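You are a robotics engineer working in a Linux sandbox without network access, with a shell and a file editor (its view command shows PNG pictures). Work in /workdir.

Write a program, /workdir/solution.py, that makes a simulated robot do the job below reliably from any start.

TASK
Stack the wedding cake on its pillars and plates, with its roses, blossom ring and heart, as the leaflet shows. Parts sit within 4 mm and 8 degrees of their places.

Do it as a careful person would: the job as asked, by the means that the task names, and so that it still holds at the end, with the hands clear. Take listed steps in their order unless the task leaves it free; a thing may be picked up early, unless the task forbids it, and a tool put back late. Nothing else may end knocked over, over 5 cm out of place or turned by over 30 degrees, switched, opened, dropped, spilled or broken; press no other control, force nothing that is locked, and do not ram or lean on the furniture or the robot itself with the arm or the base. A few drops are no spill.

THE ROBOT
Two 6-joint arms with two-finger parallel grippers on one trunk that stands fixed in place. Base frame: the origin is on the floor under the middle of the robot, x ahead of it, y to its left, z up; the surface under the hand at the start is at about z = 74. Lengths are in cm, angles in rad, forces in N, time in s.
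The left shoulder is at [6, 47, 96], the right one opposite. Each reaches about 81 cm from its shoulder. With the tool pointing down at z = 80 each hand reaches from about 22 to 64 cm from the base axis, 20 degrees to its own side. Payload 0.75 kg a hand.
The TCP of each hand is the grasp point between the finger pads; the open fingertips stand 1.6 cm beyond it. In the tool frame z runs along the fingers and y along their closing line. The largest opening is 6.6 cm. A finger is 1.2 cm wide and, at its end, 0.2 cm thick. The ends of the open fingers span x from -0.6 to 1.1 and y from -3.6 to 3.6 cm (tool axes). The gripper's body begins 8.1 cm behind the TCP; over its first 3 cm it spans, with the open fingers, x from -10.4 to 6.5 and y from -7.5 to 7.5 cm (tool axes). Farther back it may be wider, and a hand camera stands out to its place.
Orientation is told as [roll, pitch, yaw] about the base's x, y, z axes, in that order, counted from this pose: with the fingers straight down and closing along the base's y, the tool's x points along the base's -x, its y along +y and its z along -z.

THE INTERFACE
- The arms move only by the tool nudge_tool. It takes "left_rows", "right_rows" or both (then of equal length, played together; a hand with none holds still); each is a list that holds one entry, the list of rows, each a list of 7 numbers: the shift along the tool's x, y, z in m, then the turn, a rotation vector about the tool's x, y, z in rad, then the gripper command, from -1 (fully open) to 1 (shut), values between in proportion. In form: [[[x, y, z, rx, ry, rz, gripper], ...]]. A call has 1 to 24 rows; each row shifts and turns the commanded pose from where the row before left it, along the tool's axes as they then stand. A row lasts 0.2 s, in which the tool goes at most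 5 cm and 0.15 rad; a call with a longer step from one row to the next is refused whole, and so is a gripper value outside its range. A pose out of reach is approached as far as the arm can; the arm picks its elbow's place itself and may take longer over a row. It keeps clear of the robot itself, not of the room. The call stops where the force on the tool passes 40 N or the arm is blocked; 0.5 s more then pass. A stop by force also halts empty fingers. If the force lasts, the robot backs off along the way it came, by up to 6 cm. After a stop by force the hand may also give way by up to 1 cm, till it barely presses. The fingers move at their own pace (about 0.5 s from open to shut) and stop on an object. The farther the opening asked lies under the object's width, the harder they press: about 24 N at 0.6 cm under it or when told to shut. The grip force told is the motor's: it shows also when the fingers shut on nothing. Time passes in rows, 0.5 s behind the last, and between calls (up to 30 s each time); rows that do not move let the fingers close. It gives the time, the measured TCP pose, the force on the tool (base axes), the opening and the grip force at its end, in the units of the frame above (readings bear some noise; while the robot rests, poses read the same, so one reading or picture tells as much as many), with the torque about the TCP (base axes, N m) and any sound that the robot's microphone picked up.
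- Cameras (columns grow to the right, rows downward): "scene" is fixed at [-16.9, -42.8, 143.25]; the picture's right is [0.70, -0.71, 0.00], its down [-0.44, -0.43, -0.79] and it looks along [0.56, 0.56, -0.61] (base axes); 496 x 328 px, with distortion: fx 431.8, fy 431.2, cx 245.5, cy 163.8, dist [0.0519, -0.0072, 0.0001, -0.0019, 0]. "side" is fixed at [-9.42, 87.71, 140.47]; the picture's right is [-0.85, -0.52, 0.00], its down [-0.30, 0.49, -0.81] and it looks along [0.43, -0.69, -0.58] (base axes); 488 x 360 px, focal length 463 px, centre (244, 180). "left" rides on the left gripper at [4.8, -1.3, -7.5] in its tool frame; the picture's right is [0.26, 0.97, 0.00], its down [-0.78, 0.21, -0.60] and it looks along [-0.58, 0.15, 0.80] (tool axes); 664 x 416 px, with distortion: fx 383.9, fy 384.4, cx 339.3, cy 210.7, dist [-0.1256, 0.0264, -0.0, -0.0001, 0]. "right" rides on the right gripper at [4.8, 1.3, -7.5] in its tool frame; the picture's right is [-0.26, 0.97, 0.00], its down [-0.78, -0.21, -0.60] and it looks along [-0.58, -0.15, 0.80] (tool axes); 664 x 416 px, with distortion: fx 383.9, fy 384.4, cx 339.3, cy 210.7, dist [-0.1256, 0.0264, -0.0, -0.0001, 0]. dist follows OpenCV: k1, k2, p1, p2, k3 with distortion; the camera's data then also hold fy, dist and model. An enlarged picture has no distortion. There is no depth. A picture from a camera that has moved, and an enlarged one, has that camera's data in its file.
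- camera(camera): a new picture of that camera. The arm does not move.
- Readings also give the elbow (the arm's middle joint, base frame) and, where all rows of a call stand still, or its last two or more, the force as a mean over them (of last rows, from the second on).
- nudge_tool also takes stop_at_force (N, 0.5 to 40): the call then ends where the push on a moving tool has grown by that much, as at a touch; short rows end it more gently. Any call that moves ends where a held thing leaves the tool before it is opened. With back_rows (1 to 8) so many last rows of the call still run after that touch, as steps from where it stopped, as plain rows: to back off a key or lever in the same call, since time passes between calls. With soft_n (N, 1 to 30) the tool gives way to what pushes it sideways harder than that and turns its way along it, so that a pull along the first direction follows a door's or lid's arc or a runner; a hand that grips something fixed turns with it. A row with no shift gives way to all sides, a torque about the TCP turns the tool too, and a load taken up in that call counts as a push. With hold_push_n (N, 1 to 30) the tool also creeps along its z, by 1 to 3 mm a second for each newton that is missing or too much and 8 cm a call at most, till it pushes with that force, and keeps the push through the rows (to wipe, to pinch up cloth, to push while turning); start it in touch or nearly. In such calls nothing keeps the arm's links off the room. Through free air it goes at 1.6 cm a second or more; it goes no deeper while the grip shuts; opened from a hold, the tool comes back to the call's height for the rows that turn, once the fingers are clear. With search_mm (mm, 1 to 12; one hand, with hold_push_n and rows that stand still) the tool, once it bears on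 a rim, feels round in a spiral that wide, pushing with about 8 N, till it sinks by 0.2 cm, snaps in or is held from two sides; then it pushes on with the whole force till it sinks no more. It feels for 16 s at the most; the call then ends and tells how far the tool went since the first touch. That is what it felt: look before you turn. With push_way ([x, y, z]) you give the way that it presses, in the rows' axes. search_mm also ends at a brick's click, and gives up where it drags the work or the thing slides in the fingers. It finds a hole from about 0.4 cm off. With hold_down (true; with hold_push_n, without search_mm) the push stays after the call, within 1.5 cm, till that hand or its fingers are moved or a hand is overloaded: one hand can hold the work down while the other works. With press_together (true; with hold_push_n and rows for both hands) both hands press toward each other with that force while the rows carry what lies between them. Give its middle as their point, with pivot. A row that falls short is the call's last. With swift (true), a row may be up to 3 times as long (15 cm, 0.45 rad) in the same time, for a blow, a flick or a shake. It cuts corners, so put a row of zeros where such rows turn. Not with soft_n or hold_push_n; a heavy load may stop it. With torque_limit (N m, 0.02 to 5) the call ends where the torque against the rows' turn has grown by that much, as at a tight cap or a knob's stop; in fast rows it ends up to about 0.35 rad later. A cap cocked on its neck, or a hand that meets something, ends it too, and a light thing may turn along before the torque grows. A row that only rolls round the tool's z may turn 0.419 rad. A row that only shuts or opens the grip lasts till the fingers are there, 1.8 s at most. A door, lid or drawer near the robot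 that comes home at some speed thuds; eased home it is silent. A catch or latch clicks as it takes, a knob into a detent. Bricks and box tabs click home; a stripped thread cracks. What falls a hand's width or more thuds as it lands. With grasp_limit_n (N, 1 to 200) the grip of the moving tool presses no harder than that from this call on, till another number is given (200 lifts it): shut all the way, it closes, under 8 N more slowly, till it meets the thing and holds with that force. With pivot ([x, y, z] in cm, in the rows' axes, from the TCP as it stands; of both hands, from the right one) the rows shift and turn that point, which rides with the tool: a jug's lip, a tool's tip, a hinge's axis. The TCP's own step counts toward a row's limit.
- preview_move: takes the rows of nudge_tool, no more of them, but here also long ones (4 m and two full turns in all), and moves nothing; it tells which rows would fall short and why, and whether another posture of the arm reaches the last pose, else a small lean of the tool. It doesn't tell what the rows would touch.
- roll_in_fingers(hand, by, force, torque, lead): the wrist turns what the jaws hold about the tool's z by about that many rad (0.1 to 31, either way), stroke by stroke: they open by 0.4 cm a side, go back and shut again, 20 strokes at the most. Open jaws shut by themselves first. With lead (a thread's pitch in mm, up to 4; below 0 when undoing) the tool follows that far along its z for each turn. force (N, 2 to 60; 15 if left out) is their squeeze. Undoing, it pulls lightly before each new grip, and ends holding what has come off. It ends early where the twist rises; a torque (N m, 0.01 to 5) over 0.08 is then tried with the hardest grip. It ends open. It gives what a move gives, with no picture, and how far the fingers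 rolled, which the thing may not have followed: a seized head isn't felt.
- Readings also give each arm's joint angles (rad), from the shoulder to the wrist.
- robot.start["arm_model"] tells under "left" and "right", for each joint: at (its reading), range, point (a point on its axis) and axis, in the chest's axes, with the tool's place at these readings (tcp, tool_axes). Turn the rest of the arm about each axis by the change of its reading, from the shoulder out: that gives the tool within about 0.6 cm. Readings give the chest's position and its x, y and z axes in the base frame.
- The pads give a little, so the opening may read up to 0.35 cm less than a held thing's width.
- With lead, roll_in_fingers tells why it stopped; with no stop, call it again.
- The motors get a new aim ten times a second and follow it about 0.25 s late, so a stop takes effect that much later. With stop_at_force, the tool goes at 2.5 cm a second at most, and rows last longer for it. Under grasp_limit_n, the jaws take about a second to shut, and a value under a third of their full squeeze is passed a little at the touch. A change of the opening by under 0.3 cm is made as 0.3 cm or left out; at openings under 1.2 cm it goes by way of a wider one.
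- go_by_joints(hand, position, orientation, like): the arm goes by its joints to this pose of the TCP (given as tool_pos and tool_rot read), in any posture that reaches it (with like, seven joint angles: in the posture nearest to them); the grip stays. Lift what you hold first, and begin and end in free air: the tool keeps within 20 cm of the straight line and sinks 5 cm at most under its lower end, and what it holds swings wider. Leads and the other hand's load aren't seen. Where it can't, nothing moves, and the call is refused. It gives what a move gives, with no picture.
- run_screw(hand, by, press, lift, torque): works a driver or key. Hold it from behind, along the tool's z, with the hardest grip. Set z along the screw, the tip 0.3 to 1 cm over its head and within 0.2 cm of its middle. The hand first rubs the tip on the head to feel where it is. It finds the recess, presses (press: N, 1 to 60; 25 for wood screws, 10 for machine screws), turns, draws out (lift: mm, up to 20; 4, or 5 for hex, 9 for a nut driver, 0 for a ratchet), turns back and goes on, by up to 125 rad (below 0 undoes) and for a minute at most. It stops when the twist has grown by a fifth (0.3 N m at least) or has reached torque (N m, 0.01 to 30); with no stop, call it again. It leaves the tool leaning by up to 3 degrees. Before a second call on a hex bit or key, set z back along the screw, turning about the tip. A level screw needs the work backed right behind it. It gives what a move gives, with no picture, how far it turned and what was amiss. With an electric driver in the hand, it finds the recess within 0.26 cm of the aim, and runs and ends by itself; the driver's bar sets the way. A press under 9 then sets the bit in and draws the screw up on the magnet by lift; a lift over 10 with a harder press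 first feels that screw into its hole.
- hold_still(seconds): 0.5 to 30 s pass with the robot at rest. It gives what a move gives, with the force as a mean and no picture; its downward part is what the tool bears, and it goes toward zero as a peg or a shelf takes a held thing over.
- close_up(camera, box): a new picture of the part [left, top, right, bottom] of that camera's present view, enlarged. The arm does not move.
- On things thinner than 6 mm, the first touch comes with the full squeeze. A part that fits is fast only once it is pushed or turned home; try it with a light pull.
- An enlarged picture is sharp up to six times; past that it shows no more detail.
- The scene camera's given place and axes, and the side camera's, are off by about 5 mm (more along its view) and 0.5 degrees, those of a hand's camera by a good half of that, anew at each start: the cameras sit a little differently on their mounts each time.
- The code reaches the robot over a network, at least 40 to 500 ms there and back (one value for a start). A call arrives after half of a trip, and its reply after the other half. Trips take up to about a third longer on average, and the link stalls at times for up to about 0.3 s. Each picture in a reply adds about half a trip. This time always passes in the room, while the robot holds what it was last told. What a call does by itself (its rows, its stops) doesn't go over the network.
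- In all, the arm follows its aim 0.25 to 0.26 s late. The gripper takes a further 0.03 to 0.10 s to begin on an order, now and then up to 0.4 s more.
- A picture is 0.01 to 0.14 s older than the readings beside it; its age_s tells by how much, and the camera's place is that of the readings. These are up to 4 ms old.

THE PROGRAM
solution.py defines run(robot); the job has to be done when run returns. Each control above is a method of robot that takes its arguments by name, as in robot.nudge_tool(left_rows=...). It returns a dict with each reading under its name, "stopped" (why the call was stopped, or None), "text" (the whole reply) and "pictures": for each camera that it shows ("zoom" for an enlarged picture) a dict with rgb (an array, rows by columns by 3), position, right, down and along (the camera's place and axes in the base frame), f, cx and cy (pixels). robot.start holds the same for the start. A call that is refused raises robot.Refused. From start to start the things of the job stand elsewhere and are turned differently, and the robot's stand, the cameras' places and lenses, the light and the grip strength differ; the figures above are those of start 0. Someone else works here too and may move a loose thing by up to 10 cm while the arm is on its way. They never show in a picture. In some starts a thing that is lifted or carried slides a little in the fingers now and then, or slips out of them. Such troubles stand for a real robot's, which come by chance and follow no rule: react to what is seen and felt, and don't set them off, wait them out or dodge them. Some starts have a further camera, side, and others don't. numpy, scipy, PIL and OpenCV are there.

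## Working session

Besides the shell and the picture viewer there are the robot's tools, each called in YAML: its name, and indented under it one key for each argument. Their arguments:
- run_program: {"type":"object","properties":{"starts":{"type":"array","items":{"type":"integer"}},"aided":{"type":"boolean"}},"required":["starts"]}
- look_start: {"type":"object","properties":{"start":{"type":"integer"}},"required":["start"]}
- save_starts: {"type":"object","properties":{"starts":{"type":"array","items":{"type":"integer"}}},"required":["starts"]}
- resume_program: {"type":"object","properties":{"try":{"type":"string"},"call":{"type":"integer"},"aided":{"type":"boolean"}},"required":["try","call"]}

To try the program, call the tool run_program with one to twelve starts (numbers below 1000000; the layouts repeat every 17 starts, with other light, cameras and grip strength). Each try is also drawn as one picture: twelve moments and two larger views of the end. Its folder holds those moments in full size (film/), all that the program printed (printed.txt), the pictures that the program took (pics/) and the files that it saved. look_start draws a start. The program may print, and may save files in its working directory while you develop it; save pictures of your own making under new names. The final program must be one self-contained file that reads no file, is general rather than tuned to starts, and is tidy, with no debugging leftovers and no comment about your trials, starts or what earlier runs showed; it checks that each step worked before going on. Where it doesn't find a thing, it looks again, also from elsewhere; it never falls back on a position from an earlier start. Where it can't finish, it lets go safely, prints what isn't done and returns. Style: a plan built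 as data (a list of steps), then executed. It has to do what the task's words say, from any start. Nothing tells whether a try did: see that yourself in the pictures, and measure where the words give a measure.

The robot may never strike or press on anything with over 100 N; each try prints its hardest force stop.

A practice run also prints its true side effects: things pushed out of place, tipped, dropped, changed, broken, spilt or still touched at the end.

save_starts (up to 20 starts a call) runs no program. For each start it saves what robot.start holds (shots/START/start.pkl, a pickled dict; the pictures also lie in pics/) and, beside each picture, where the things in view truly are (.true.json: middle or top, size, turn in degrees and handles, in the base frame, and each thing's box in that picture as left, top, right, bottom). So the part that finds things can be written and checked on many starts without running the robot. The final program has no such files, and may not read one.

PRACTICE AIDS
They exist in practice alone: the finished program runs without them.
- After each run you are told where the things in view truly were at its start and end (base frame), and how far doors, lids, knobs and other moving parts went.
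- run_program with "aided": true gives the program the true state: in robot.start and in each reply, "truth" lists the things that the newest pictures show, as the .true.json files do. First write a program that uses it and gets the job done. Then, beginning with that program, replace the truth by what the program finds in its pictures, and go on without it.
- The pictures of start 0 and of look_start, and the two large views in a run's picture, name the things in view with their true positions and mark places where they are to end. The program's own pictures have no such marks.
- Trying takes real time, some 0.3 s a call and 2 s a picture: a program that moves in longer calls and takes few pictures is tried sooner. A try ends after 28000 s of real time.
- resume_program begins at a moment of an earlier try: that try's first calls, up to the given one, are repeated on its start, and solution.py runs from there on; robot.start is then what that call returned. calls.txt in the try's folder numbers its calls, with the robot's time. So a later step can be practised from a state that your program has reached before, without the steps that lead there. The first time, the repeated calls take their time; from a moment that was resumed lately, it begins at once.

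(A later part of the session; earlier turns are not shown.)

```bash
cd /workdir; cat src/c_shapes.py src/e_room.py; cat dl.py; cat dev_job.py
```

```text
# ---------------------------------------------------------------- the parts, the room and the grippers

STEM = 1.14
PLATE_FEET, PLATE_FACE = 0.77, 1.06
HEIGHT = {"long": 6.2, "short": 4.6, "large": 3.4, "small": 3.4, "pink": 3.1, "red": 3.6, "ring": 1.3, "heart": 5.05,
          "bottom": 8.3, "middle": 6.4, "top": 5.8}
ICING = {"bottom": 6.51, "middle": 4.58, "top": 3.9}
CUPS, CUP_RIM = circle(7.23, 4), 7.7
PEGS = {"bottom": circle(5.25, 4, np.pi / 4), "middle": circle(3.85, 4, np.pi / 4)}
TRAY_HALF, TRAY_CUP_RIM = np.array([12.5, 13.0]), 0.8 + 1.2
TRAY_CUPS = {"left": np.array([[-8.3, -10.1], [-2.7, -10.1], [-2.7, -4.9]]),
             "right": np.array([[-8.3, 10.1], [-2.7, 10.1], [-2.7, 4.9], [-8.3, 4.9]])}
TRAY_PEGS = {hand: np.array([[x, -SIDE[hand] * y] for x in (2.5, 7.5) for y in (4.9, 10.1)]) for hand in HANDS}
LEAFLET_HALF = 22.2


def square(half):
    return oblong(-half, half, -half, half)


def peg(at, z, paint):
    return lathe([(0.42, z), (0.42, z + 0.65), (0.31, z + 0.94)], paint, at, 16, creases=[0])


def tier(kind, radius, base, ribbon, extras=(), marks=()):
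    top, count = ICING[kind], int(24 + 2 * radius)
    icing = [(radius, ribbon), (radius, top - 0.5), (radius - 0.04, top - 0.3), (radius - 0.15, top - 0.15),
             (radius - 0.3, top - 0.04), (radius - 0.5, top)]
    return Shape([lathe([(0.79, top), (0.79, HEIGHT[kind])], "green"),
                  lathe(icing, "white", count=count, weight=0.15, creases=[], step=0.6),
                  lathe([(radius + 0.25, base), (radius + 0.25, ribbon)], "pink", count=count, weight=0.3, step=0.6),
                  *(peg(at, top, "gold") for at in PEGS.get(kind, ())), *extras],
                 [mark(circle(0.38, 16), HEIGHT[kind], 1, "green"), *marks])


def pillar(length):
    return Shape([lathe([(0.99, 0), (0.99, 0.27)], "white", creases=[0]),
                  lathe([(0.99, length - 0.27), (0.99, length)], "white", creases=[1]),
                  lathe([(0.87, 0.27), (0.87, length - 0.27)], "white", creases=[], weight=0.5)],
                 [mark(circle(0.58, 16), 0, -1, "white"), mark(circle(0.58, 16), length, 1, "white")])


def plate(radius, feet):
    post = [ring_at(square(half), z) for half, z in ((0.71, PLATE_FACE), (0.71, 2.97), (0.51, 3.4))]
    return Shape([lathe([(radius, PLATE_FEET), (radius, PLATE_FACE)], "white", count=48, weight=0.3, step=0.5),
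                  Solid(post, "white"),
                  *(lathe([(0.19, 0), (0.42, 0.29), (0.42, PLATE_FEET)], "white", at, 16, creases=[]) for at in feet)])


def stem(paint):
    return lathe([(0.1, 0), (0.2, 0.32), (0.2, STEM)], paint, count=12, creases=[], weight=2, step=0.1)


def rose(paint, bloom):
    return Shape([stem("green"), lathe([(0.66, STEM), (0.66, STEM + 0.3)], "green", creases=[0]),
                  lathe(bloom, paint, creases=[], weight=0.2)])


def heart():
    angles = np.linspace(-0.75, 2.6, 12)
    x, z = np.vstack([[0, 1.5], np.c_[0.95 + 1.15 * np.cos(angles), 3.9 + 1.15 * np.sin(angles)]]).T
    lobes = []
    for side in (1, -1):
        lobe = Solid([np.c_[side * x, np.full(len(x), side * y), z] for y in (0.29, -0.29)], "gold", weight=0.6)
        lobe.edges = lobe.edges[side * lobe.edges[:, 0] > 0.1]
        lobes.append(lobe)
    return Shape([stem("gold"), lathe([(0.67, STEM), (0.67, STEM + 0.23)], "gold", creases=[]), *lobes])


def tray(hand):
    x, y = TRAY_HALF
    return Shape([block(-x, x, -y, y, 0, 0.8, "purple", step=0.7, creases=[1], weight=0.5),
                  *(lathe([(0.67, 0.8), (0.67, TRAY_CUP_RIM)], "purple", at, 12, weight=0) for at in TRAY_CUPS[hand]),
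                  *(lathe([(0.42, 0.8), (0.42, 1.74)], "purple", at, 8, weight=0) for at in TRAY_PEGS[hand])])


def finger(side):
    """One finger in the tool frame, with the jaws shut."""
    def mirrored(*rings):
        return (np.array(rings) * [1, side, 1])[:, ::side]

    root = ring_at(np.array([[-2.18, 0.55], [1.53, 0.55], [1.89, 2.6], [-2.28, 2.6]]), -3.9)
    blade = Solid(mirrored(root, ring_at(oblong(-0.19, 0.81, 0.01, 0.14), 1.6)), "dark", step=0.15)
    blade.edges[:, 12] = 0
    blade.edges = blade.edges[blade.edges[:, 2] > -2.2]
    x, z = (circle(1.2, 12) + [1.45, -5.15]).T
    knuckle = mirrored(*(np.c_[x, np.full(12, y), z] for y in (2.65, 0.74)))
    heel = mirrored(ring_at(oblong(-3.0, 1.6, 0.8, 2.8), -8.1), ring_at(oblong(-2.3, 1.6, 0.55, 2.7), -3.9))
    return Shape([blade, Solid(knuckle, "dark", weight=0), Solid(heel, "dark", weight=0)])


def blocks(*sizes):
    """A shape that only takes up room and hides things."""
    return Shape([block(*size, "dark", weight=0, step=100) for size in sizes])


TIER_HOLE = mark(square(0.74), 0, -1, "white", 3)
SHAPES = {
    "bottom": tier("bottom", 8.8, 1.0, 2.02,
                   [lathe([(11.2, 0), (11.2, 1.0)], "gold", count=48, weight=0.3, step=0.8),
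                    *(lathe([(0.67, ICING["bottom"]), (0.67, CUP_RIM)], "green", at) for at in CUPS)],
                   [mark(circle(0.39, 16) + at, CUP_RIM, 1, "green") for at in CUPS]),
    "middle": tier("middle", 5.97, 0, 1.09, marks=[TIER_HOLE]),
    "top": tier("top", 3.9, 0, 1.0, marks=[TIER_HOLE]),
    "long": pillar(HEIGHT["long"]),
    "short": pillar(HEIGHT["short"]),
    "large": plate(7.18, PEGS["bottom"]),
    "small": plate(5.15, PEGS["middle"]),
    "pink": rose("pink", [(0.68, 1.34), (1.09, 1.9), (1.33, 2.69), (0.7, 3.0)]),
    "red": rose("red", [(0.79, 1.34), (1.35, 2.07), (1.58, 2.98), (0.85, 3.5)]),
    "ring": Hoop([lathe([(1.88, 0), (1.88, 0.85)], "green", count=24, creases=[0], weight=0.5),
                  lathe([(1.95, 0.85), (1.95, 1.1), (1.1, HEIGHT["ring"] - 0.01)], "pink", weight=0)],
                 [mark(circle(1.05, 20), 0, -1, "dark"), mark(circle(0.86, 20), HEIGHT["ring"], 1, "dark", 2)], 0.76),
    "heart": heart(),
    "left tray": tray("left"),
    "right tray": tray("right"),
    "leaflet": Shape([Solid([ring_at(oblong(x, x + 0.3, -LEAFLET_HALF, LEAFLET_HALF), z)
                             for x, z in ((0, 0.1), (15.25, 26.5))], "white", step=1.0),
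                      Solid([ring_at(oblong(x, 15.4, -LEAFLET_HALF - 1.5, LEAFLET_HALF + 1.5), z)
                             for x, z in ((0.4, 0.2), (15.3, 26))], "white", weight=0, step=100)]),
    "finger+": finger(1),
    "finger-": finger(-1),
    "hand": blocks((-2.2, 2.2, -7.5, 7.5, -10.5, -7.5), (-3.4, 3.4, -3, 3, -22, -8.5),
                   (-10.4, -3.4, -2.3, 2.3, -13, -9.3), (2.2, 6.5, -2.3, 2.3, -9.5, -7.3)),
    "link": blocks((-3.2, 3.2, -3.2, 3.2, -3, 33)),
    "stand": Shape([block(-25, 18.1, -62, 62, 70, 83, "dark", weight=0, step=100),
                    *(lathe([(9.7, 83), (9.7, 93), (7, 100)], "dark", at[:2], 12, weight=0) for at in SHOULDER.values())]),
}


# ---------------------------------------------------------------- clearance, routes and viewpoints

def skin(solid, step):
    """Points all over a solid that is lofted between two four-cornered rings."""
    def shares(one, two):
        return np.linspace(0, 1, int(np.ceil(np.linalg.norm(two - one, axis=-1).max() / step)) + 1)

    low, high = solid.rings
    points = []
    for share in shares(low, high):
        a, b, c, d = low + share * (high - low)
        u, v = shares(a, b)[:, None, None], shares(a, d)[:, None]
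        sheet = (1 - v) * (a + u * (b - a)) + v * (d + u * (c - d))
        points += [sheet.reshape(-1, 3)] if share in (0, 1) else [sheet[0], sheet[-1], sheet[1:-1, 0], sheet[1:-1, -1]]
    return np.vstack(points)


def gripper_skin():
    """Rows of: a point of the shut gripper, how it moves with the opening, and the room that it wants."""
    blade, knuckle, heel = SHAPES["finger+"].solids
    finger_points = np.vstack([skin(blade, 0.7), knuckle.rings[:, ::2].reshape(-1, 3), skin(heel, 1.7)])
    body = np.vstack([skin(solid, 2.3) for solid in SHAPES["hand"].solids])
    points = np.vstack([finger_points, finger_points * [1, -1, 1], body])
    travel = np.r_[np.full(len(finger_points), 0.5), np.full(len(finger_points), -0.5), np.zeros(len(body))]
    return np.c_[points, travel, 0.5 * ramp(points[:, 2], 0, -9)]


GRIPPER_SKIN = gripper_skin()
FAR = 2.5
REST = np.array([-0.15, -0.2, 1.75, 0.0, 1.35, 0.0])
ALOFT = np.array([-0.1, 1.15, 0.0, 1.45])
DETOURS = np.array([  # up, toward the shoulder, back along the fingers
    (3, 0, 0), (7, 0, 0), (6, 5, 0), (13, 0, 0), (12, 8, 0), (20, 4, 0), (20, 14, 0), (3, 12, 0), (28, 10, 0),
    (1, 0, 5), (4, 0, 10)])


def arm_points(hand, tools):
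    """The elbow and the wrist for these tool poses."""
    q = np.nan_to_num(joints_for(hand, tools))
    elbow = SHOULDER[hand] + about(2, -SIDE[hand] * q[..., 0]) @ about(1, q[..., 1]) @ UPPER_ARM
    return elbow, tools[..., :3, 3] - WRIST_TO_TCP * tools[..., :3, 2]


def gripper_bodies(tool, opening):
    return [(SHAPES["hand"], tool), *((finger.shape, tool @ finger.pose) for finger in fingers_of(None, opening))]


def arm_bodies(hand, tool, opening):
    elbow, wrist = arm_points(hand, tool)
    return [*gripper_bodies(tool, opening), (SHAPES["link"], pointing(elbow, wrist - elbow)),
            (SHAPES["link"], pointing(SHOULDER[hand], elbow - SHOULDER[hand]))]


class Room:
    """The table, the robot's stand and some bodies, each given as a shape and its pose."""

    def __init__(self, bodies):
        self.bodies = []
        for shape, pose in [(SHAPES["stand"], frame()), *bodies]:
            corners = carry(pose, shape.corners)
            self.bodies.append((shape, inverse(pose), corners.min(0), corners.max(0)))

    def gaps(self, points, far=FAR):
        x, y, z = columns = np.ascontiguousarray(points.reshape(-1, 3).T, np.float32)
        gaps = np.minimum(z - TABLE, far)
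        least, most = columns.min(1) - far, columns.max(1) + far
        for shape, back, low, high in self.bodies:
            if (low < most).all() and (high > least).all():
                low, high = np.float32(low - far), np.float32(high + far)
                near = np.flatnonzero((z < high[2]) & (z > low[2]) & (x > low[0]) & (x < high[0])
                                      & (y > low[1]) & (y < high[1]))
                if len(near):
                    gaps[near] = np.minimum(gaps[near], shape.distance(carry(back, columns[:, near].T), far))
        return gaps.reshape(points.shape[:-1])

    def clearance(self, hand, tools, opening, load=None):
        """The room to spare around an arm, and what it holds, at each of these tool poses."""
        points = GRIPPER_SKIN[:, :3] + np.outer(GRIPPER_SKIN[:, 3], [0, opening, 0])
        spare = (self.gaps(carry(tools, points), FAR + 0.5) - GRIPPER_SKIN[:, 4]).min(-1)
        elbow, wrist = arm_points(hand, tools)
        forearm = wrist[..., None, :] + np.linspace(0, 1, 7)[:, None] * (elbow - wrist)[..., None, :]
        spare = np.minimum(spare, self.gaps(forearm, FAR + 4).min(-1) - 4)
        if load is not None:
            spare = np.minimum(spare, self.gaps(carry(tools @ load.pose, load.shape.skin)).min(-1))
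        return spare

    def in_sight(self, eyes, points):
        """Whether each point can be seen from each eye."""
        towards = eyes[:, None] - points
        reach = np.minimum(0.35 * np.arange(1, 17) ** 1.45, np.linalg.norm(towards, axis=-1, keepdims=True) - 3)
        return self.gaps(points[:, None] + unit(towards)[..., None, :] * reach[..., None], 0.1).min(-1) > 0


def awkwardness(q, care=1.0):
    """Zero for an easy posture, growing toward the joints' limits and the arm's singular postures."""
    spare = np.minimum(q - JOINT_LOW, JOINT_HIGH - q).min(-1)
    spare = np.minimum.reduce([spare - 0.08 * care, q[..., 2] - 0.5 * care, q[..., 4] - 0.22 * care])
    return np.where(spare > 0, ramp(spare, 0.35, 0) ** 2, np.inf)


def first_fit(costs, test, batch=24, most=720):
    """The index with the least cost after adding test(indices), which is slow and never below zero."""
    order = np.argsort(costs)[:min(most, np.isfinite(costs).sum())]
    best, least = None, np.inf
    for start in range(0, len(order), batch):
        some = order[start:start + batch]
        if costs[some[0]] >= least:
            break
        total = costs[some] + test(some)
        if total.min() < least:
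            best, least = some[total.argmin()], total.min()
    return best


def gazes(arm, target, distances, elevations, rolls=(0.0, 0.7, -0.7, np.pi), aims=(0.3, 0.6), headings=24):
    """Tool poses from which the hand's camera looks at the target."""
    heading, distance, elevation, roll, aim = (grid.ravel() for grid in np.meshgrid(
        np.arange(headings) * 2 * np.pi / headings, distances, np.radians(elevations), rolls, aims))
    sight = tool_turn(heading, np.pi / 2 - elevation, roll)
    turn = sight @ about(1, aim)
    tools = frame(target - sight[:, :, 2] * distance[:, None] - turn @ arm.calibration.mount()[:3, 3], turn)
    return tools[np.isfinite(awkwardness(arm.calibration.joints(tools)))]


def sight_lines(arm, tools, points):
    """For each tool pose and point, the direction toward it over the distance; zero where the camera misses it."""
    cameras = tools @ arm.calibration.mount()
    local = carry(inverse(cameras), points)
    u, v = (local[..., k] / local[..., 2].clip(1e-3) for k in (0, 1))
    column, row = (np.round((flat + 1) * 20).astype(int).clip(0, 40) for flat in (u, v))
    towards = points - cameras[:, None, :3, 3]
    return towards / (towards ** 2).sum(-1, keepdims=True) * arm.field_of_view()[row, column][..., None]


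def insight(lines):
    """What sight lines tell about where their points are, as information matrices."""
    return (lines ** 2).sum(-1)[..., None, None] * np.eye(3) - lines[..., :, None] * lines[..., None, :]


def best_gaze(arm, room, screens, tools, points, known):
    """The tool pose with a clear way in the room that, past the screens, tells most about the points; and that."""
    def gain(lines):
        squares = (np.swapaxes(lines, 0, 1) @ axes) ** 2
        grown = sizes[:, None] + squares.sum(-1, keepdims=True)
        return np.log((grown / sizes[:, None]).prod(-1) * (1 - (squares / grown).sum(-1))).mean(0)

    def test(some):
        open_lines = lines[some] * screens.in_sight(carry(tools[some], eye[None])[:, 0], points)[..., None]
        spare = room.clearance(arm.hand, tools[some], arm.opening)
        return np.where(spare > 1.8, gains[some] - gain(open_lines), np.inf)

    eye, q = arm.calibration.mount()[:3, 3], arm.calibration.joints(tools)
    (sizes, axes), lines = np.linalg.eigh(known), sight_lines(arm, tools, points)
    gains = gain(lines)
    costs = 0.01 * (abs(q - arm.q) * [3, 3, 2, 1, 1, 1]).max(1) + 0.1 * awkwardness(q) - gains
    for _ in range(8):
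        best = first_fit(costs, test)
        if best is None:
            break
        if find_route(arm, room, REST, q[best], margins=[1.7]) is not None:
            shown = screens.in_sight(carry(tools[best], eye)[None], points)[0]
            return tools[best], insight(lines[best] * shown[:, None])
        costs[np.linalg.norm(tools - tools[best], axis=(1, 2)) < 6] = np.inf
    return None, 0.0


def leg(arm, start, end, straight):
    """Closely spaced joint readings from one posture to another, by the joints or along a line."""
    one, two = arm.calibration.tool(start), arm.calibration.tool(end)
    twist = twist_between(one, two)
    count = int(max(np.linalg.norm(twist[:3]) / 1.5, abs(end - start).max() / 0.06)) + 1
    shares = np.arange(1, count + 1)[:, None] / count
    if not straight:
        return start + shares * (end - start)
    path = np.array([arm.calibration.joints(twisted(one, share * twist)) for share in shares[:-1]] + [end])
    smooth = abs(np.diff(np.vstack([start, path]), axis=0)).max() < 0.25
    return path if smooth and np.isfinite(awkwardness(path[:-1])).all() else None


def paced(path, speed):
    """Every so many readings of a path, starting and ending gently."""
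    count = int(np.ceil(len(path) / speed)) + 2
    steps = np.minimum(np.arange(1, count + 1), np.arange(count, 0, -1)).clip(None, 2.5)
    marks = np.cumsum(steps) / steps.sum() * len(path) - 1
    return np.array([np.interp(marks, np.arange(len(path)), angles) for angles in path.T]).T


def find_route(arm, room, start, goal, margins=(1.7, 1.0, 0.5)):
    """A clear way between two postures, as a list of joint readings, or None. What is held stays level if it can."""
    def raised(tool):
        ways = np.array([UP, unit((SHOULDER[arm.hand] - tool[:3, 3]) * [1, 1, 0]), -tool[:3, 2]])
        vias = [arm.calibration.joints(shifted(tool, shift)) for shift in DETOURS @ ways]
        return [[]] + [[via] for via in vias if np.isfinite(awkwardness(via))]

    def passage(one, two, straight):
        """A leg and the least room along it; near the ends, less is wanted."""
        key = (one.tobytes(), two.tobytes(), straight)
        if key not in tried:
            path, least = leg(arm, one, two, straight), -np.inf
            if path is not None:
                tools = np.array([arm.calibration.tool(q) for q in path])
                away = np.linalg.norm(tools[:, None, :3, 3] - ends[:, :3, 3], axis=-1)
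                spare = room.clearance(arm.hand, tools, arm.opening, arm.held)
                least = spare[spare < (at_ends - 0.15 + 0.25 * (away - 1).clip(0)).min(1)].min(initial=np.inf)
            tried[key] = path, least
        return tried[key]

    ends = np.array([arm.calibration.tool(start), arm.calibration.tool(goal)])
    at_ends, tried = room.clearance(arm.hand, ends, arm.opening, arm.held), {}
    overhead = [np.r_[q[0], ALOFT, q[5]] for q in (start, goal)]
    ways = [[start, *first, *between, *last, goal] for first in raised(ends[0]) for last in raised(ends[1])
            for between in ([], [REST], overhead)]
    ways.sort(key=lambda way: (abs(np.diff(way, axis=0)) * [3, 3, 2, 1, 1, 1]).max(1).sum() + 0.05 * len(way))
    for margin, straight, way in itertools.product(margins, (True, False) if arm.held else (False,), ways):
        if all(passage(one, two, straight)[1] >= margin for one, two in zip(way, way[1:])):
            return np.vstack([passage(one, two, straight)[0] for one, two in zip(way, way[1:])])
    return None
import pickle,time,sys,os
from PIL import Image
import core
from core import *
np.set_printoptions(precision=2,suppress=True,linewidth=200)
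class Replay:
        s.L=pickle.load(open(path+'/log.pkl','rb'));s.start=s.L[0][2];s.k=0
    def __getattr__(s,n):
        def f(**k):
            s.k+=1
            if s.k>=len(s.L): raise EOFError
            assert s.L[s.k][0]==n,(s.k,n,s.L[s.k][0]);return s.L[s.k][2]
        return f
def rawviews(path):
    R=Replay(path);B=Bench(R);V=[]
    for n,k,r in R.L[1:]:
        if n=='close_up':
            a=B.arms[k['camera']];p=r['pictures']['zoom'];a.q=joints_for(a.hand,camera_pose(p)@inverse(a.calibration.given_mount))
            if a.balance is None: a.balance=white_balance(p['rgb'])
            V.append(View(a.hand,p,{h:e.posture() for h,e in B.arms.items()},a.balance))
        else:
            for a in B.arms.values():
                a.read(r)
                if a.hand+'_rows' in k: a.slack=Slack()
    return B,V,R.start.get('truth')
def draw(view,things,scene=(),z=1,box=None,fingers=False,gamma=1):
    im=(255*(view.image/255)**gamma).astype(np.uint8);x0=y0=0
    if box is not None: x0,y0,x1,y1=[int(b) for b in box];x0=max(x0,0);y0=max(y0,0);im=im[y0:y1,x0:x1]
    im=cv2.resize(im,None,fx=z,fy=z,interpolation=cv2.INTER_CUBIC if z>=1 else cv2.INTER_AREA)
    sc=list(dict.fromkeys([*scene,*things]))
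    for t in list(things)+(view.grippers if fingers else []):
        ln=view.outline(t,sc)
        for p in ln.pixels:
            cv2.circle(im,tuple(np.round(((p-[x0,y0]+0.5)*z-0.5)*16).astype(int).tolist()),10,(255,0,0) if t.holder is None else (0,255,255),-1,cv2.LINE_AA,4)
    return im
def grid(ims,out='view/a.png',cols=3):
    H=max(i.shape[0] for i in ims);W=max(i.shape[1] for i in ims);M=np.zeros((H*((len(ims)+cols-1)//cols),W*cols,3),np.uint8)
    for k,i in enumerate(ims): M[k//cols*H:k//cols*H+i.shape[0],k%cols*W:k%cols*W+i.shape[1]]=i
    Image.fromarray(M).save(out)
def truthpose(t):
    kind={'bot':'bottom','pin':'pink','red':'red','lon':'long','lar':'large','mid':'middle','sho':'short'}[t['name'][:3]]
    return kind,np.array(t['centre']),t
def calib(path):
    B,V,T=rawviews(path);F=[spot_cake(v) for v in V[:-16]];k=[i for i,f in enumerate(F) if f][0]
    B.cake=cake=Thing('bottom',F[k][0]).expect(spread([3,3,0.01],[0.001,0.001,0.1]));B.things=[cake];U={h:[] for h in HANDS}
    for h in HANDS:
        X=[]
        for v in [v for v in V[k+1:] if v.hand==h][:-8]:
            v.refresh();f=spot_cake(v)
            if f: X.append((v,*f[1:]));U[h].append(v)
        calibrate_on_marks(X,cake);fit(U[h],[cake],loose=[cake] if h=='left' else [],calibrate=True,slide=0.9,reach=(0.4,0.3,0.2))
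    C=U['left']+U['right'];fit(C,[cake],loose=[cake],calibrate=True)
    S=[v for h in HANDS for v in [v for v in V if v.hand==h][-8:]]
    for v in V: v.refresh()
    return B,C,S,T,k
import gzip,json
def _ts(s,d): s.__dict__.update(d);s.shape=SHAPES[s.kind]
Thing.__setstate__=_ts
def load(path): return pickle.load(gzip.open(path+'/log.pkl.gz'))
def picfile(path,LOG,call):
    F=sorted((f for f in os.listdir(path+'/pics') if f.endswith('_zoom.png')),key=lambda f:int(f.split('_')[0]))
    return f'{path}/pics/'+F[sum(n=='close_up' for n,_,_ in LOG[:call])]
def getfit(path,k,L=None):
    LOG,FITS=L or load(path);views,things,scene,loose,kw=pickle.loads(FITS[k][1])
    for v in views:
        rgb=np.array(Image.open(picfile(path,LOG,v.call)).convert('RGB'))
        v.image=cv2.convertScaleAbs(cv2.GaussianBlur(rgb.astype(np.float32),(0,0),0.8)*np.float32(v.balance/np.min(v.balance)))
    return views,things,scene,loose,kw
def showfit(path,ks,z=0.6,cols=4,pre=False,last=None,gamma=0.75):
    L=load(path);ims=[]
    for k in ks:
        views,things,scene,loose,kw=getfit(path,k,L)
        if not pre: fit(views,things,scene,loose,**kw)
        ims+=[draw(v,things,scene,z=z,gamma=gamma) for v in (views[-last:] if last else views)]
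    grid(ims,cols=cols)
class Replay2:
        s.path=path;s.L=load(path)[0];s.k=0;s.start=s.L[0][2]
        for c,p in s.start['pictures'].items(): p['rgb']=np.zeros(p['rgb'],np.uint8)
    def __getattr__(s,n):
        def f(**k):
            s.k+=1
            if s.k>=len(s.L): raise EOFError
            assert s.L[s.k][0]==n,(s.k,n,s.L[s.k][0]);r=s.L[s.k][2]
            if n=='close_up': r={'pictures':{'zoom':dict(r['pictures']['zoom'],rgb=np.array(Image.open(picfile(s.path,s.L,s.k)).convert('RGB')))}}
            return r
        return f
def state(path,k=-1,upto=None):
    """Job as it was at fit k, with the arms as read at call upto"""
    R=Replay2(path);L=load(path);J=Job(R);_,cal=pickle.load(open(path+'/survey.pkl','rb'))
    views,things,scene,loose,kw=getfit(path,k,L);fit(views,things,scene,loose,**kw)
    J.things=scene;J.cake=scene[0];J.unknown=[];J.doubt=(0.25,0.007);J.edge=max(18,J.cake.place[0]-20)
    for t in scene:
        if t.seat: t.seat=([s for s in PLAN if s.name==t.seat[0]][0],t.seat[1])
    for h,a in J.arms.items():
        a.calibration,a.balance=cal[h];a.held=next((t for t in scene if t.holder==h),None)
        for n,_,r in L[0][:upto]:
            if h+'_tool_pos' in r: a.read(r)
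    return J


# ---- dev
import pickle,time,resource,traceback,copy,gzip
LOG=[];FITS=[];np.set_printoptions(precision=2,suppress=True,linewidth=200);NOTE=open('notes.txt','w')
def note(*a): print(len(LOG),*a,file=NOTE,flush=True)
def slim(r):
    r={a:b for a,b in r.items() if a!='text'}
    if r.get('pictures'): r['pictures']={c:{a:(b if a!='rgb' else b.shape) for a,b in p.items()} for c,p in r['pictures'].items()}
    return r
class Rec:
    def __init__(s,robot): s._r=robot;s.start=robot.start;s.Refused=robot.Refused;LOG.append(('start',{},slim(robot.start)))
    def __getattr__(s,n):
        def f(**k):
            r=getattr(s._r,n)(**k);LOG.append((n,k,slim(r)))
            if r.get('stopped') or r.get('heard'): note('STOP',r.get('stopped'),r.get('heard'))
            return r
        return f
import sys,types
_m=sys.modules['core']=types.ModuleType('core')
for _c in(Thing,View,Slack,Posture,Calibration): _c.__module__='core';setattr(_m,_c.__name__,_c)
Thing.__getstate__=lambda s:{k:(v if k!='seat' or v is None else (v[0].name,v[1])) for k,v in s.__dict__.items() if k!='shape'}
View.__getstate__=lambda s:{k:v for k,v in s.__dict__.items() if k!='image'}
_vi=View.__init__
def vi(s,*a): _vi(s,*a);s.call=len(LOG)-1
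View.__init__=vi
_fit=fit;WORK=[0]
def fit(views,things,scene=(),loose=(),**k):
    if WORK[0] and not k.get('steady'): FITS.append((len(LOG),pickle.dumps((views,things,scene,loose,k))))
    _fit(views,things,scene,loose,**k)
    if WORK[0] and not k.get('steady'): note('   fit#%d'%(len(FITS)-1),len(views),' '.join('%s %.2f/%d'%(t.kind[:3],t.score,t.seen) for t in things if t.seen>3 and(t is things[-1] or t.kind not in('long','short'))),'moved',things[-1].error()*[10,10,10,57,57,57],'slack',views[-1].postures[views[-1].hand].slack.twist*[10,10,10,57,57,57])
def wrap(cls,name,before=None,after=None):
    g=getattr(cls,name)
    def f(s,*a,**k):
        if before: before(s,*a,**k)
        n=len(LOG);r=g(s,*a,**k)
        if after: after(s,r,len(LOG)-n,*a,**k)
        return r
    setattr(cls,name,f)
MM=[10,10,10,57,57,57]
wrap(Arm,'glide',after=lambda s,r,n,tool,**k:note('     glide',twist_between(s.tool(),tool)*MM))
wrap(Arm,'settle',after=lambda s,r,n,tool,p,*a,**k:note('     settle',n,(carry(s.tool(),p)-carry(tool,p))*10))
wrap(Arm,'set_opening',after=lambda s,r,n,o,*a:o==0 and note('  shut',round(s.opening,2)))
wrap(Job,'pick',before=lambda s,h:note('PICK',h.part.kind,h.arm.hand,h.part.place,'lean %.0f'%np.degrees(lean_of(h.part.pose)),'tilt %.0f'%np.degrees(np.arccos(min(1,-h.grasp[2,2]))),'up'*bool(h.grasp[2,0]>0.01),'spot',h.spot,'gap',h.gap))
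wrap(Job,'observe',after=lambda s,r,n,h,st,*a:note('   observe %.2f'%h.part.score,twist_between(r[1],h.arm.tool()@h.part.pose)*MM))
def _rg(s,v,p): s._p=p.pose
wrap(Job,'regain',before=_rg,after=lambda s,r,n,v,p:note('  regain %.2f'%p.score,'slid',(carry(p.pose@inverse(s._p),PAD)-PAD)*10,twist_between(s._p,p.pose)[3:]*57))
wrap(Job,'line_up',after=lambda s,r,n,*a:r or note('  NOT LINED UP'))
wrap(Job,'lower',after=lambda s,r,n,*a:r or note('  JAM'))
def _rc(s,l):
    note('TROUBLE',l,*((l.place,'held' if l.part.holder else '') if isinstance(l,Lost) else ()),[f.name for f in traceback.extract_tb(l.__traceback__) if f.name!='f']);print('TROUBLE',len(LOG),str(l)[:60]);dump(s);isinstance(l,Trouble) or note(''.join(traceback.format_exception(l)))
wrap(Job,'recover',before=_rc,after=lambda s,r,n,l:note('FOUND',[(t.kind,t.place,round(lean_of(t.pose)*57)) for t in s.things[-2:]],'missing',s.missing()))
wrap(Job,'forget_all',before=lambda s:len(LOG)>1 and (note('RESURVEY',sys.exc_info()[1]),print('RESURVEY',sys.exc_info()[1])))
wrap(Job,'find_stack',before=lambda s,a:note('STACK MOVED?',s.cake.place),after=lambda s,r,n,a:note('STACK AT',s.cake.place,yaw_of(s.cake.pose)*57))
wrap(Job,'look_everywhere',before=lambda s:note('EVERYWHERE'))
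wrap(Job,'back_out',after=lambda s,r,n,a:n and note('BACKED OUT',a.hand))
wrap(Job,'set_down',before=lambda s,a:note('SET DOWN'))
def _sv(J,r,n):
    WORK[0]=1;note('SURVEY missing',J.missing(),J.cake.place,yaw_of(J.cake.pose)*57,'edge',J.edge);pickle.dump((J.things,{h:(a.calibration,a.balance) for h,a in J.arms.items()}),open('survey.pkl','wb'))
wrap(Job,'survey',after=_sv)
JOB=[];wrap(Job,'__init__',after=lambda s,*a:JOB.append(s))
wrap(Job,'check',after=lambda s,r,n,st,sp,p,v:note('  CHECK',bool(p.seat),'%.2f'%p.score,twist_between(s.seat(st,sp,p.pose),p.pose)*MM))
def dump(J):
    pickle.dump((LOG,FITS),gzip.open('log.pkl.gz','wb',1))
_run=run
def run(robot):
    t=time.time()
    try: _run(Rec(robot))
    except Exception as e: print(traceback.format_exc()[-500:]);note('EXC',traceback.format_exc())
    finally:
        J=JOB[-1];dump(J);print('stacked',len(J.stacked())-1,round(time.time()-t),'s cpu',round(time.process_time()),'MB',resource.getrusage(0).ru_maxrss//1000,'pics',[n for n,_,_ in LOG].count('close_up'))
```

```bash
cd /workdir; sed -n 298,345p src/d_vision.py; sed -n 1,16p src/g_find.py; cat src/i_grasp.py
```

```text
            thing.covariance = covariance[np.ix_(columns[thing], columns[thing])]


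def derivatives(view, thing, line, columns):
    """Which unknowns move an outline across itself in the picture, and by how many pixels each."""
    flat = (line.pixels - view.centre) / view.focal
    push = (np.c_[line.normals, -(line.normals * flat).sum(1)] * line.scale[:, None]) @ view.camera[:3, :3].T
    parts = {}

    def lever(origin):
        return np.c_[push, cross(line.points - origin, push)]

    def add(item, slope):
        if item in columns:
            parts[item] = parts.get(item, 0) + slope

    own = lever(view.pose_of(thing)[:3, 3])
    add(thing, own @ np.kron(np.eye(2), view.tools[thing.holder][:3, :3]) if thing.holder else own)
    for hand, sign in [(view.hand, -1)] + ([(thing.holder, 1)] if thing.holder else []):
        posture, slope = view.postures[hand], sign * lever(view.tools[hand][:3, 3])
        add(posture.slack, slope)
        if posture.calibration in columns:
            joints, seat = posture.calibration.sensitivity(posture.q)
            add(posture.calibration, slope @ (joints + seat if sign < 0 else joints))
    if not parts:
        return np.zeros(0, int), np.zeros((len(push), 0))
    return np.concatenate([columns[item] for item in parts]), np.hstack(list(parts.values()))


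def fit_from(guesses, views, thing, scene, info, **options):
    """Fits a thing from each of these poses and keeps the best result, an earlier one if they are nearly alike."""
    results = []
    for guess in guesses:
        thing.pose = guess
        fit(views, [thing], scene, [thing.expect(info)], steady=True, **options)
        results.append((thing.score * (1 if results else 1.04), thing.score, thing.pose))
    _, thing.score, thing.pose = max(results, key=lambda result: result[0])


def colour_share(views, thing, scene):
    """How much of a thing's visible outline has the thing's paint just inside it."""
    lines = [(view, view.outline(thing, scene)) for view in views]
    matches = [paint_match(sample(view.image, line.pixels - 0.28 * line.scale[:, None] * line.normals), line.paints)
               for view, line in lines if len(line.paints)]
    return np.concatenate(matches).mean() if matches else 0.0


# ---------------------------------------------------------------- finding things

CAKE_MARKS = np.vstack([[0, 0, 7.5], ring_at(CUPS, 7.1), ring_at(PEGS["bottom"], 7.0)])


def blobs(mask):
    _, _, stats, centres = cv2.connectedComponentsWithStats(
        cv2.morphologyEx(np.uint8(mask), cv2.MORPH_CLOSE, np.ones((3, 3))))
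    return centres[(stats[:, 4] > 20) & (stats[:, 4] < 1500) & (stats[:, 2:4].max(1) < 60)]


def spot_cake(view):
    """Finds the bottom tier by its green sockets and gold pegs: its pose, the marks seen and their pixels."""
    hue, tint = hue_and_tint(view.image)


# ---------------------------------------------------------------- the plan, and the choice of arm and grasp

AROUND = 24
SYMMETRY = {"large": 4, "small": 4, "middle": 4, "top": 4, "heart": 2}


@dataclass(eq=False)
class Step:
    """Parts of one kind go to these spots of their support, at this height, and sink in by this depth."""
    name: str
    kind: str
    support: str
    spots: np.ndarray
    height: float
    depth: float
    any_turn: bool = False

    @property
    def order(self):
        """In how many turns about its axis a part may sit."""
        return AROUND if self.any_turn else SYMMETRY.get(self.kind, AROUND)


MIDDLE = np.zeros((1, 2))
PLAN = [
    Step("the pink roses", "pink", "bottom", CUPS, CUP_RIM - STEM, STEM),
    Step("the lower red rose", "red", "bottom", MIDDLE, HEIGHT["bottom"] - STEM, STEM),
    Step("the long pillars", "long", "bottom", PEGS["bottom"], ICING["bottom"], 0.94),
    Step("the large plate", "large", "bottom", MIDDLE, ICING["bottom"] + HEIGHT["long"] - PLATE_FEET, PLATE_FEET),
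    Step("the middle tier", "middle", "large", MIDDLE, PLATE_FACE, HEIGHT["large"] - PLATE_FACE),
    Step("the upper red rose", "red", "middle", MIDDLE, HEIGHT["middle"] - STEM, STEM),
    Step("the short pillars", "short", "middle", PEGS["middle"], ICING["middle"], 0.94),
    Step("the small plate", "small", "middle", MIDDLE, ICING["middle"] + HEIGHT["short"] - PLATE_FEET, PLATE_FEET),
    Step("the top tier", "top", "small", MIDDLE, PLATE_FACE, HEIGHT["small"] - PLATE_FACE),
    Step("the blossom ring", "ring", "top", MIDDLE, ICING["top"], HEIGHT["top"] - ICING["top"]),
    Step("the heart", "heart", "top", MIDDLE, HEIGHT["top"] - STEM, STEM),
]

HOLDS = {  # the pads' height on the part, its width there, the first and every how many directions serve, a cost
    "pink": [(2.3, 2.65, 0, 1, 0)], "red": [(2.6, 3.1, 0, 1, 0)],
    "long": [(5.0, 1.8, 0, 1, 0), (3.8, 1.8, 0, 1, 0.3)], "short": [(3.4, 1.8, 0, 1, 0), (2.6, 1.8, 0, 1, 0.3)],
    "large": [(2.2, 1.42, 0, 6, 0)], "small": [(2.2, 1.42, 0, 6, 0)],
    "middle": [(HEIGHT["middle"] - 0.85, 1.58, 0, 1, 0)], "top": [(HEIGHT["top"] - 0.85, 1.58, 0, 1, 0)],
    "ring": [(0.72, 3.76, 0, 1, 0)], "heart": [(3.3, 0.58, 0, 12, 0), (3.9, 4.2, 6, 12, 0.6), (1.35, 1.34, 0, 1, 2)]}
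TILTS = np.radians([0, 15, 30, 42, 54, 66, 78, 90, 120, 150])
STABLE_LEANS = {"pink": [56, 110], "red": [56, 110], "heart": [95], "long": [0, 90], "short": [0, 90]}
STAND_OFF, HOVER = 4.0, 1.5


@dataclass
class Handling:
    """Which arm takes a part, at which tool pose in the part's frame, and to which spot."""
    arm: Arm
    part: Thing
    grasp: np.ndarray
    width: float
    gap: float
    spot: int
    aim: np.ndarray  # the tool pose that is being worked toward


def grasps(kind):
    """Tool poses in a part's frame, their costs and whether the part's sides suit, by hold, tilt, roll and direction."""
    hold, tilt, roll, direction = np.meshgrid(range(len(HOLDS[kind])), TILTS, (0, np.pi), range(AROUND), indexing="ij")
    height, _, first, every, cost = np.moveaxis(np.array(HOLDS[kind])[hold], -1, 0)
    turn = tool_turn(direction * 2 * np.pi / AROUND, tilt, roll)
    cost = np.where((tilt > 0) | (roll == 0), cost + 0.7 * (tilt - 0.55) ** 2 + 0.2 * roll, np.inf)
    return frame(height[..., None] * UP - turn @ PAD, turn), cost, direction % every == first


def working_costs(arm, room, tools, opening, rise, costs, care=1.0):
    """Adds what it costs an arm to come to these tool poses along its fingers and to rise from them."""
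    stages = [tools, tools @ frame([0, 0, -STAND_OFF]), shifted(tools, rise * UP), tools @ frame([0, 0, -1.5])]
    costs = costs + np.mean([awkwardness(arm.calibration.joints(stage), care) for stage in stages], 0)
    for tool in arm.shunned:
        costs += np.exp(-(((tools - tool) * [1.3, 1.3, 1.3, 0.25]) ** 2).sum((-1, -2)))
    for stage in stages:
        free = np.isfinite(costs)
        if free.any():
            spare = room.clearance(arm.hand, stage[free], opening)
            costs[free] += np.where(spare > 0.04, 1.5 * ramp(spare, 0.7, 0) ** 2, np.inf)
    return costs


def hold_costs(arm, room, kind, pose, gap, rise, any_turn=False, care=1.0):
    """What each grasp costs at a part's pose, with the jaws this much wider than the part."""
    tools, costs, suits = grasps(kind)
    costs = np.where(suits | any_turn, costs, np.inf)
    return np.array([working_costs(arm, room, pose @ tools[k], hold[1] + gap, rise, costs[k] / 2, care)
                     for k, hold in enumerate(HOLDS[kind])])


def seat_costs(arm, room, step, seat):
    """What each grasp costs at a seat, with the part turned in the best of the ways in which it may sit."""
    costs = hold_costs(arm, room, step.kind, seat, 0.9, step.depth + HOVER, step.any_turn)
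    if step.kind == "heart":  # by its collar it can be moved, but not set in
        costs[-1] = np.inf
    costs = costs.reshape(*costs.shape[:-1], step.order, -1).min(-2)
    if step.kind == "top":  # its square hole is not seen before it is lifted
        costs[:] = costs.max(-1, keepdims=True)
    return np.tile(costs, step.order)


def grazing(kind, pose, care=1.0):
    """The pose by which a part's grasps are tried; the fingertips may touch down beside a lying heart, or at need."""
    return shifted(pose, 0.6 * ((kind == "heart" and lean_of(pose) > 1.2) + 1 - care) * UP)


def same_poses(part):
    """The poses in which a part's model fills the same room, with a round part's y level."""
    if part.kind in SYMMETRY:
        poses = [part.pose]
    else:
        poses = [pointing(part.place, part.pose[:3, 2])]
    if part.kind in ("long", "short"):
        poses.append(pointing(carry(part.pose, HEIGHT[part.kind] * UP), -part.pose[:3, 2]))
    elif part.kind == "heart":
        poses.append(part.pose @ standing((0, 0, 0), np.pi))
    return [pose for pose in poses if pose[2, 2] > -0.6] or poses


def choose_handling(bench, step, parts, seats, care):
    """Pairs parts with seats (given by spot) so that all is easiest, and gives the pair to do first, or None.

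    Without seats it gives the easiest way to pick up one of the parts.
    """
    options = {}
    for arm in bench.arms.values():
        room, clear = bench.room(arm, alone=True), bench.room(arm, without=parts, alone=True)
        places = {spot: seat_costs(arm, clear, step, seat) for spot, seat in seats.items()} or {None: 0.0}
        spare_reach = 0.03 * np.linalg.norm(bench.cake.place - SHOULDER[arm.hand]) * (len(parts) > len(seats) > 0)
        for index, part in enumerate(parts):
            for pose, gap in itertools.product(same_poses(part), (1.6, 0.9)):
                picks = hold_costs(arm, room, step.kind, grazing(step.kind, pose, care), gap, 3.0, care=care)
                picks += 1.6 - gap - spare_reach
                for spot, place in places.items():
                    total = picks + place
                    best = np.unravel_index(total.argmin(), total.shape)
                    if total[best] < options.get((index, spot), [np.inf])[0]:
                        grasp, width = grasps(step.kind)[0][best], HOLDS[step.kind][best[0]][1]
                        handling = Handling(arm, part, grasp, width, gap, spot, pose @ grasp)
                        options[index, spot] = total[best], 2 * picks[best] - total[best], handling, pose
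    spots = list(seats) or [None]
    table = [[options.get((index, spot), [50])[0] for spot in spots] for index in range(len(parts))]
    pairs = [(index, spots[column]) for index, column in zip(*linear_sum_assignment(table))]
    feasible = [options[pair] for pair in pairs if pair in options]
    if not feasible:
        return None
    *_, handling, pose = min(feasible, key=lambda option: option[1])
    handling.part.pose = pose
    return handling


def onward_test(bench, step, seats):
    """A function that tells for resting poses of a part whether a hand could take it from there to one of the seats."""
    def test(poses):
        onward = np.zeros(len(poses), bool)
        for arm, room, holds, width in ways:
            tools = np.array([grazing(step.kind, pose) for pose in poses])[:, None] @ holds
            tried = (tools[..., 2, 2] < -0.5) & (abs(tools[..., 2, 1]) < 0.3) & ~onward[:, None]
            if tried.any():
                costs = working_costs(arm, room, tools[tried], width + 1.6, 3.0, np.zeros(tried.sum()))
                onward[tried.nonzero()[0][costs < 2.0]] = True
        return onward

    ways = []
    for arm in bench.arms.values():
        room, (tools, _, suits) = bench.room(arm, alone=True), grasps(step.kind)
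        usable = suits & np.isfinite([seat_costs(arm, room, step, seat) for seat in seats]).any(0)
        ways += [(arm, room, tools[k][usable[k]], hold[1]) for k, hold in enumerate(HOLDS[step.kind])]
    return test


def parking(bench, arm, onward):
    """A tool pose that lays the held part on a free spot, if it can be, on one from which it can go on; or None."""
    def laid(spins):
        rests = np.array([turn for spin in spins for turn in turns(STABLE_LEANS.get(part.kind, [0]), 12, spin=spin)])
        feet = np.c_[(rests @ part.shape.centre)[:, :2], (part.shape.corners @ rests[:, 2].T).min(0)]
        return frame(thinned(spots, 80)[:, None] - feet, rests).reshape(-1, 4, 4)

    def test(some):
        extra = working_costs(arm, room, tools[some], arm.opening + 1.0, 4.0, np.zeros(len(some)))
        free = np.isfinite(extra)
        if free.any():
            extra[free] += 3 * ~onward(settled[some][free])
        return extra

    part, room, floor = arm.held, bench.room(arm, alone=True), floor_under(bench.things)
    spots = bench.cake.place[:2] + np.mgrid[-22:14:2.0, -46:47:2.0].reshape(2, -1).T
    radius = np.linalg.norm(part.shape.corners[:, :2], axis=1).max() if part.kind in LARGE else part.shape.radius
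    around = spots[:, None] + np.vstack([circle(share * (radius + 1), 12, share) for share in (0.2, 0.65, 1)])
    heights = floor(around[:, :24].reshape(-1, 2)).reshape(len(spots), -1)
    free = (np.ptp(heights, axis=1) < 0.1) & (heights[:, 0] < TRAY_TOP + 0.1)
    free &= spots[:, 0] > bench.edge + (radius if part.kind in LARGE else radius + 2.5)
    free &= room.gaps(np.dstack([around, np.tile(heights[:, :1] + 0.6, 36)])).min(1) > 0.55
    spots, order = np.c_[spots, heights[:, 0] + 0.2][free], 4 if part.kind in LARGE else 12
    poses = laid(np.pi / 2 + np.arange(order) * 2 * np.pi / order)
    settled = laid([np.pi / 2] * order) if part.kind == "heart" else poses  # it falls flat
    tools = poses @ inverse(part.pose)
    costs = awkwardness(arm.calibration.joints(tools)) + 0.03 * abs(poses[:, 1, 3]) - poses[:, 2, 2] + tools[:, 2, 2]
    best = first_fit(costs + 0.6 * abs(poses[:, 2, 0]) * (part.kind == "heart"), test, most=1200)
    return None if best is None else tools[best]
```

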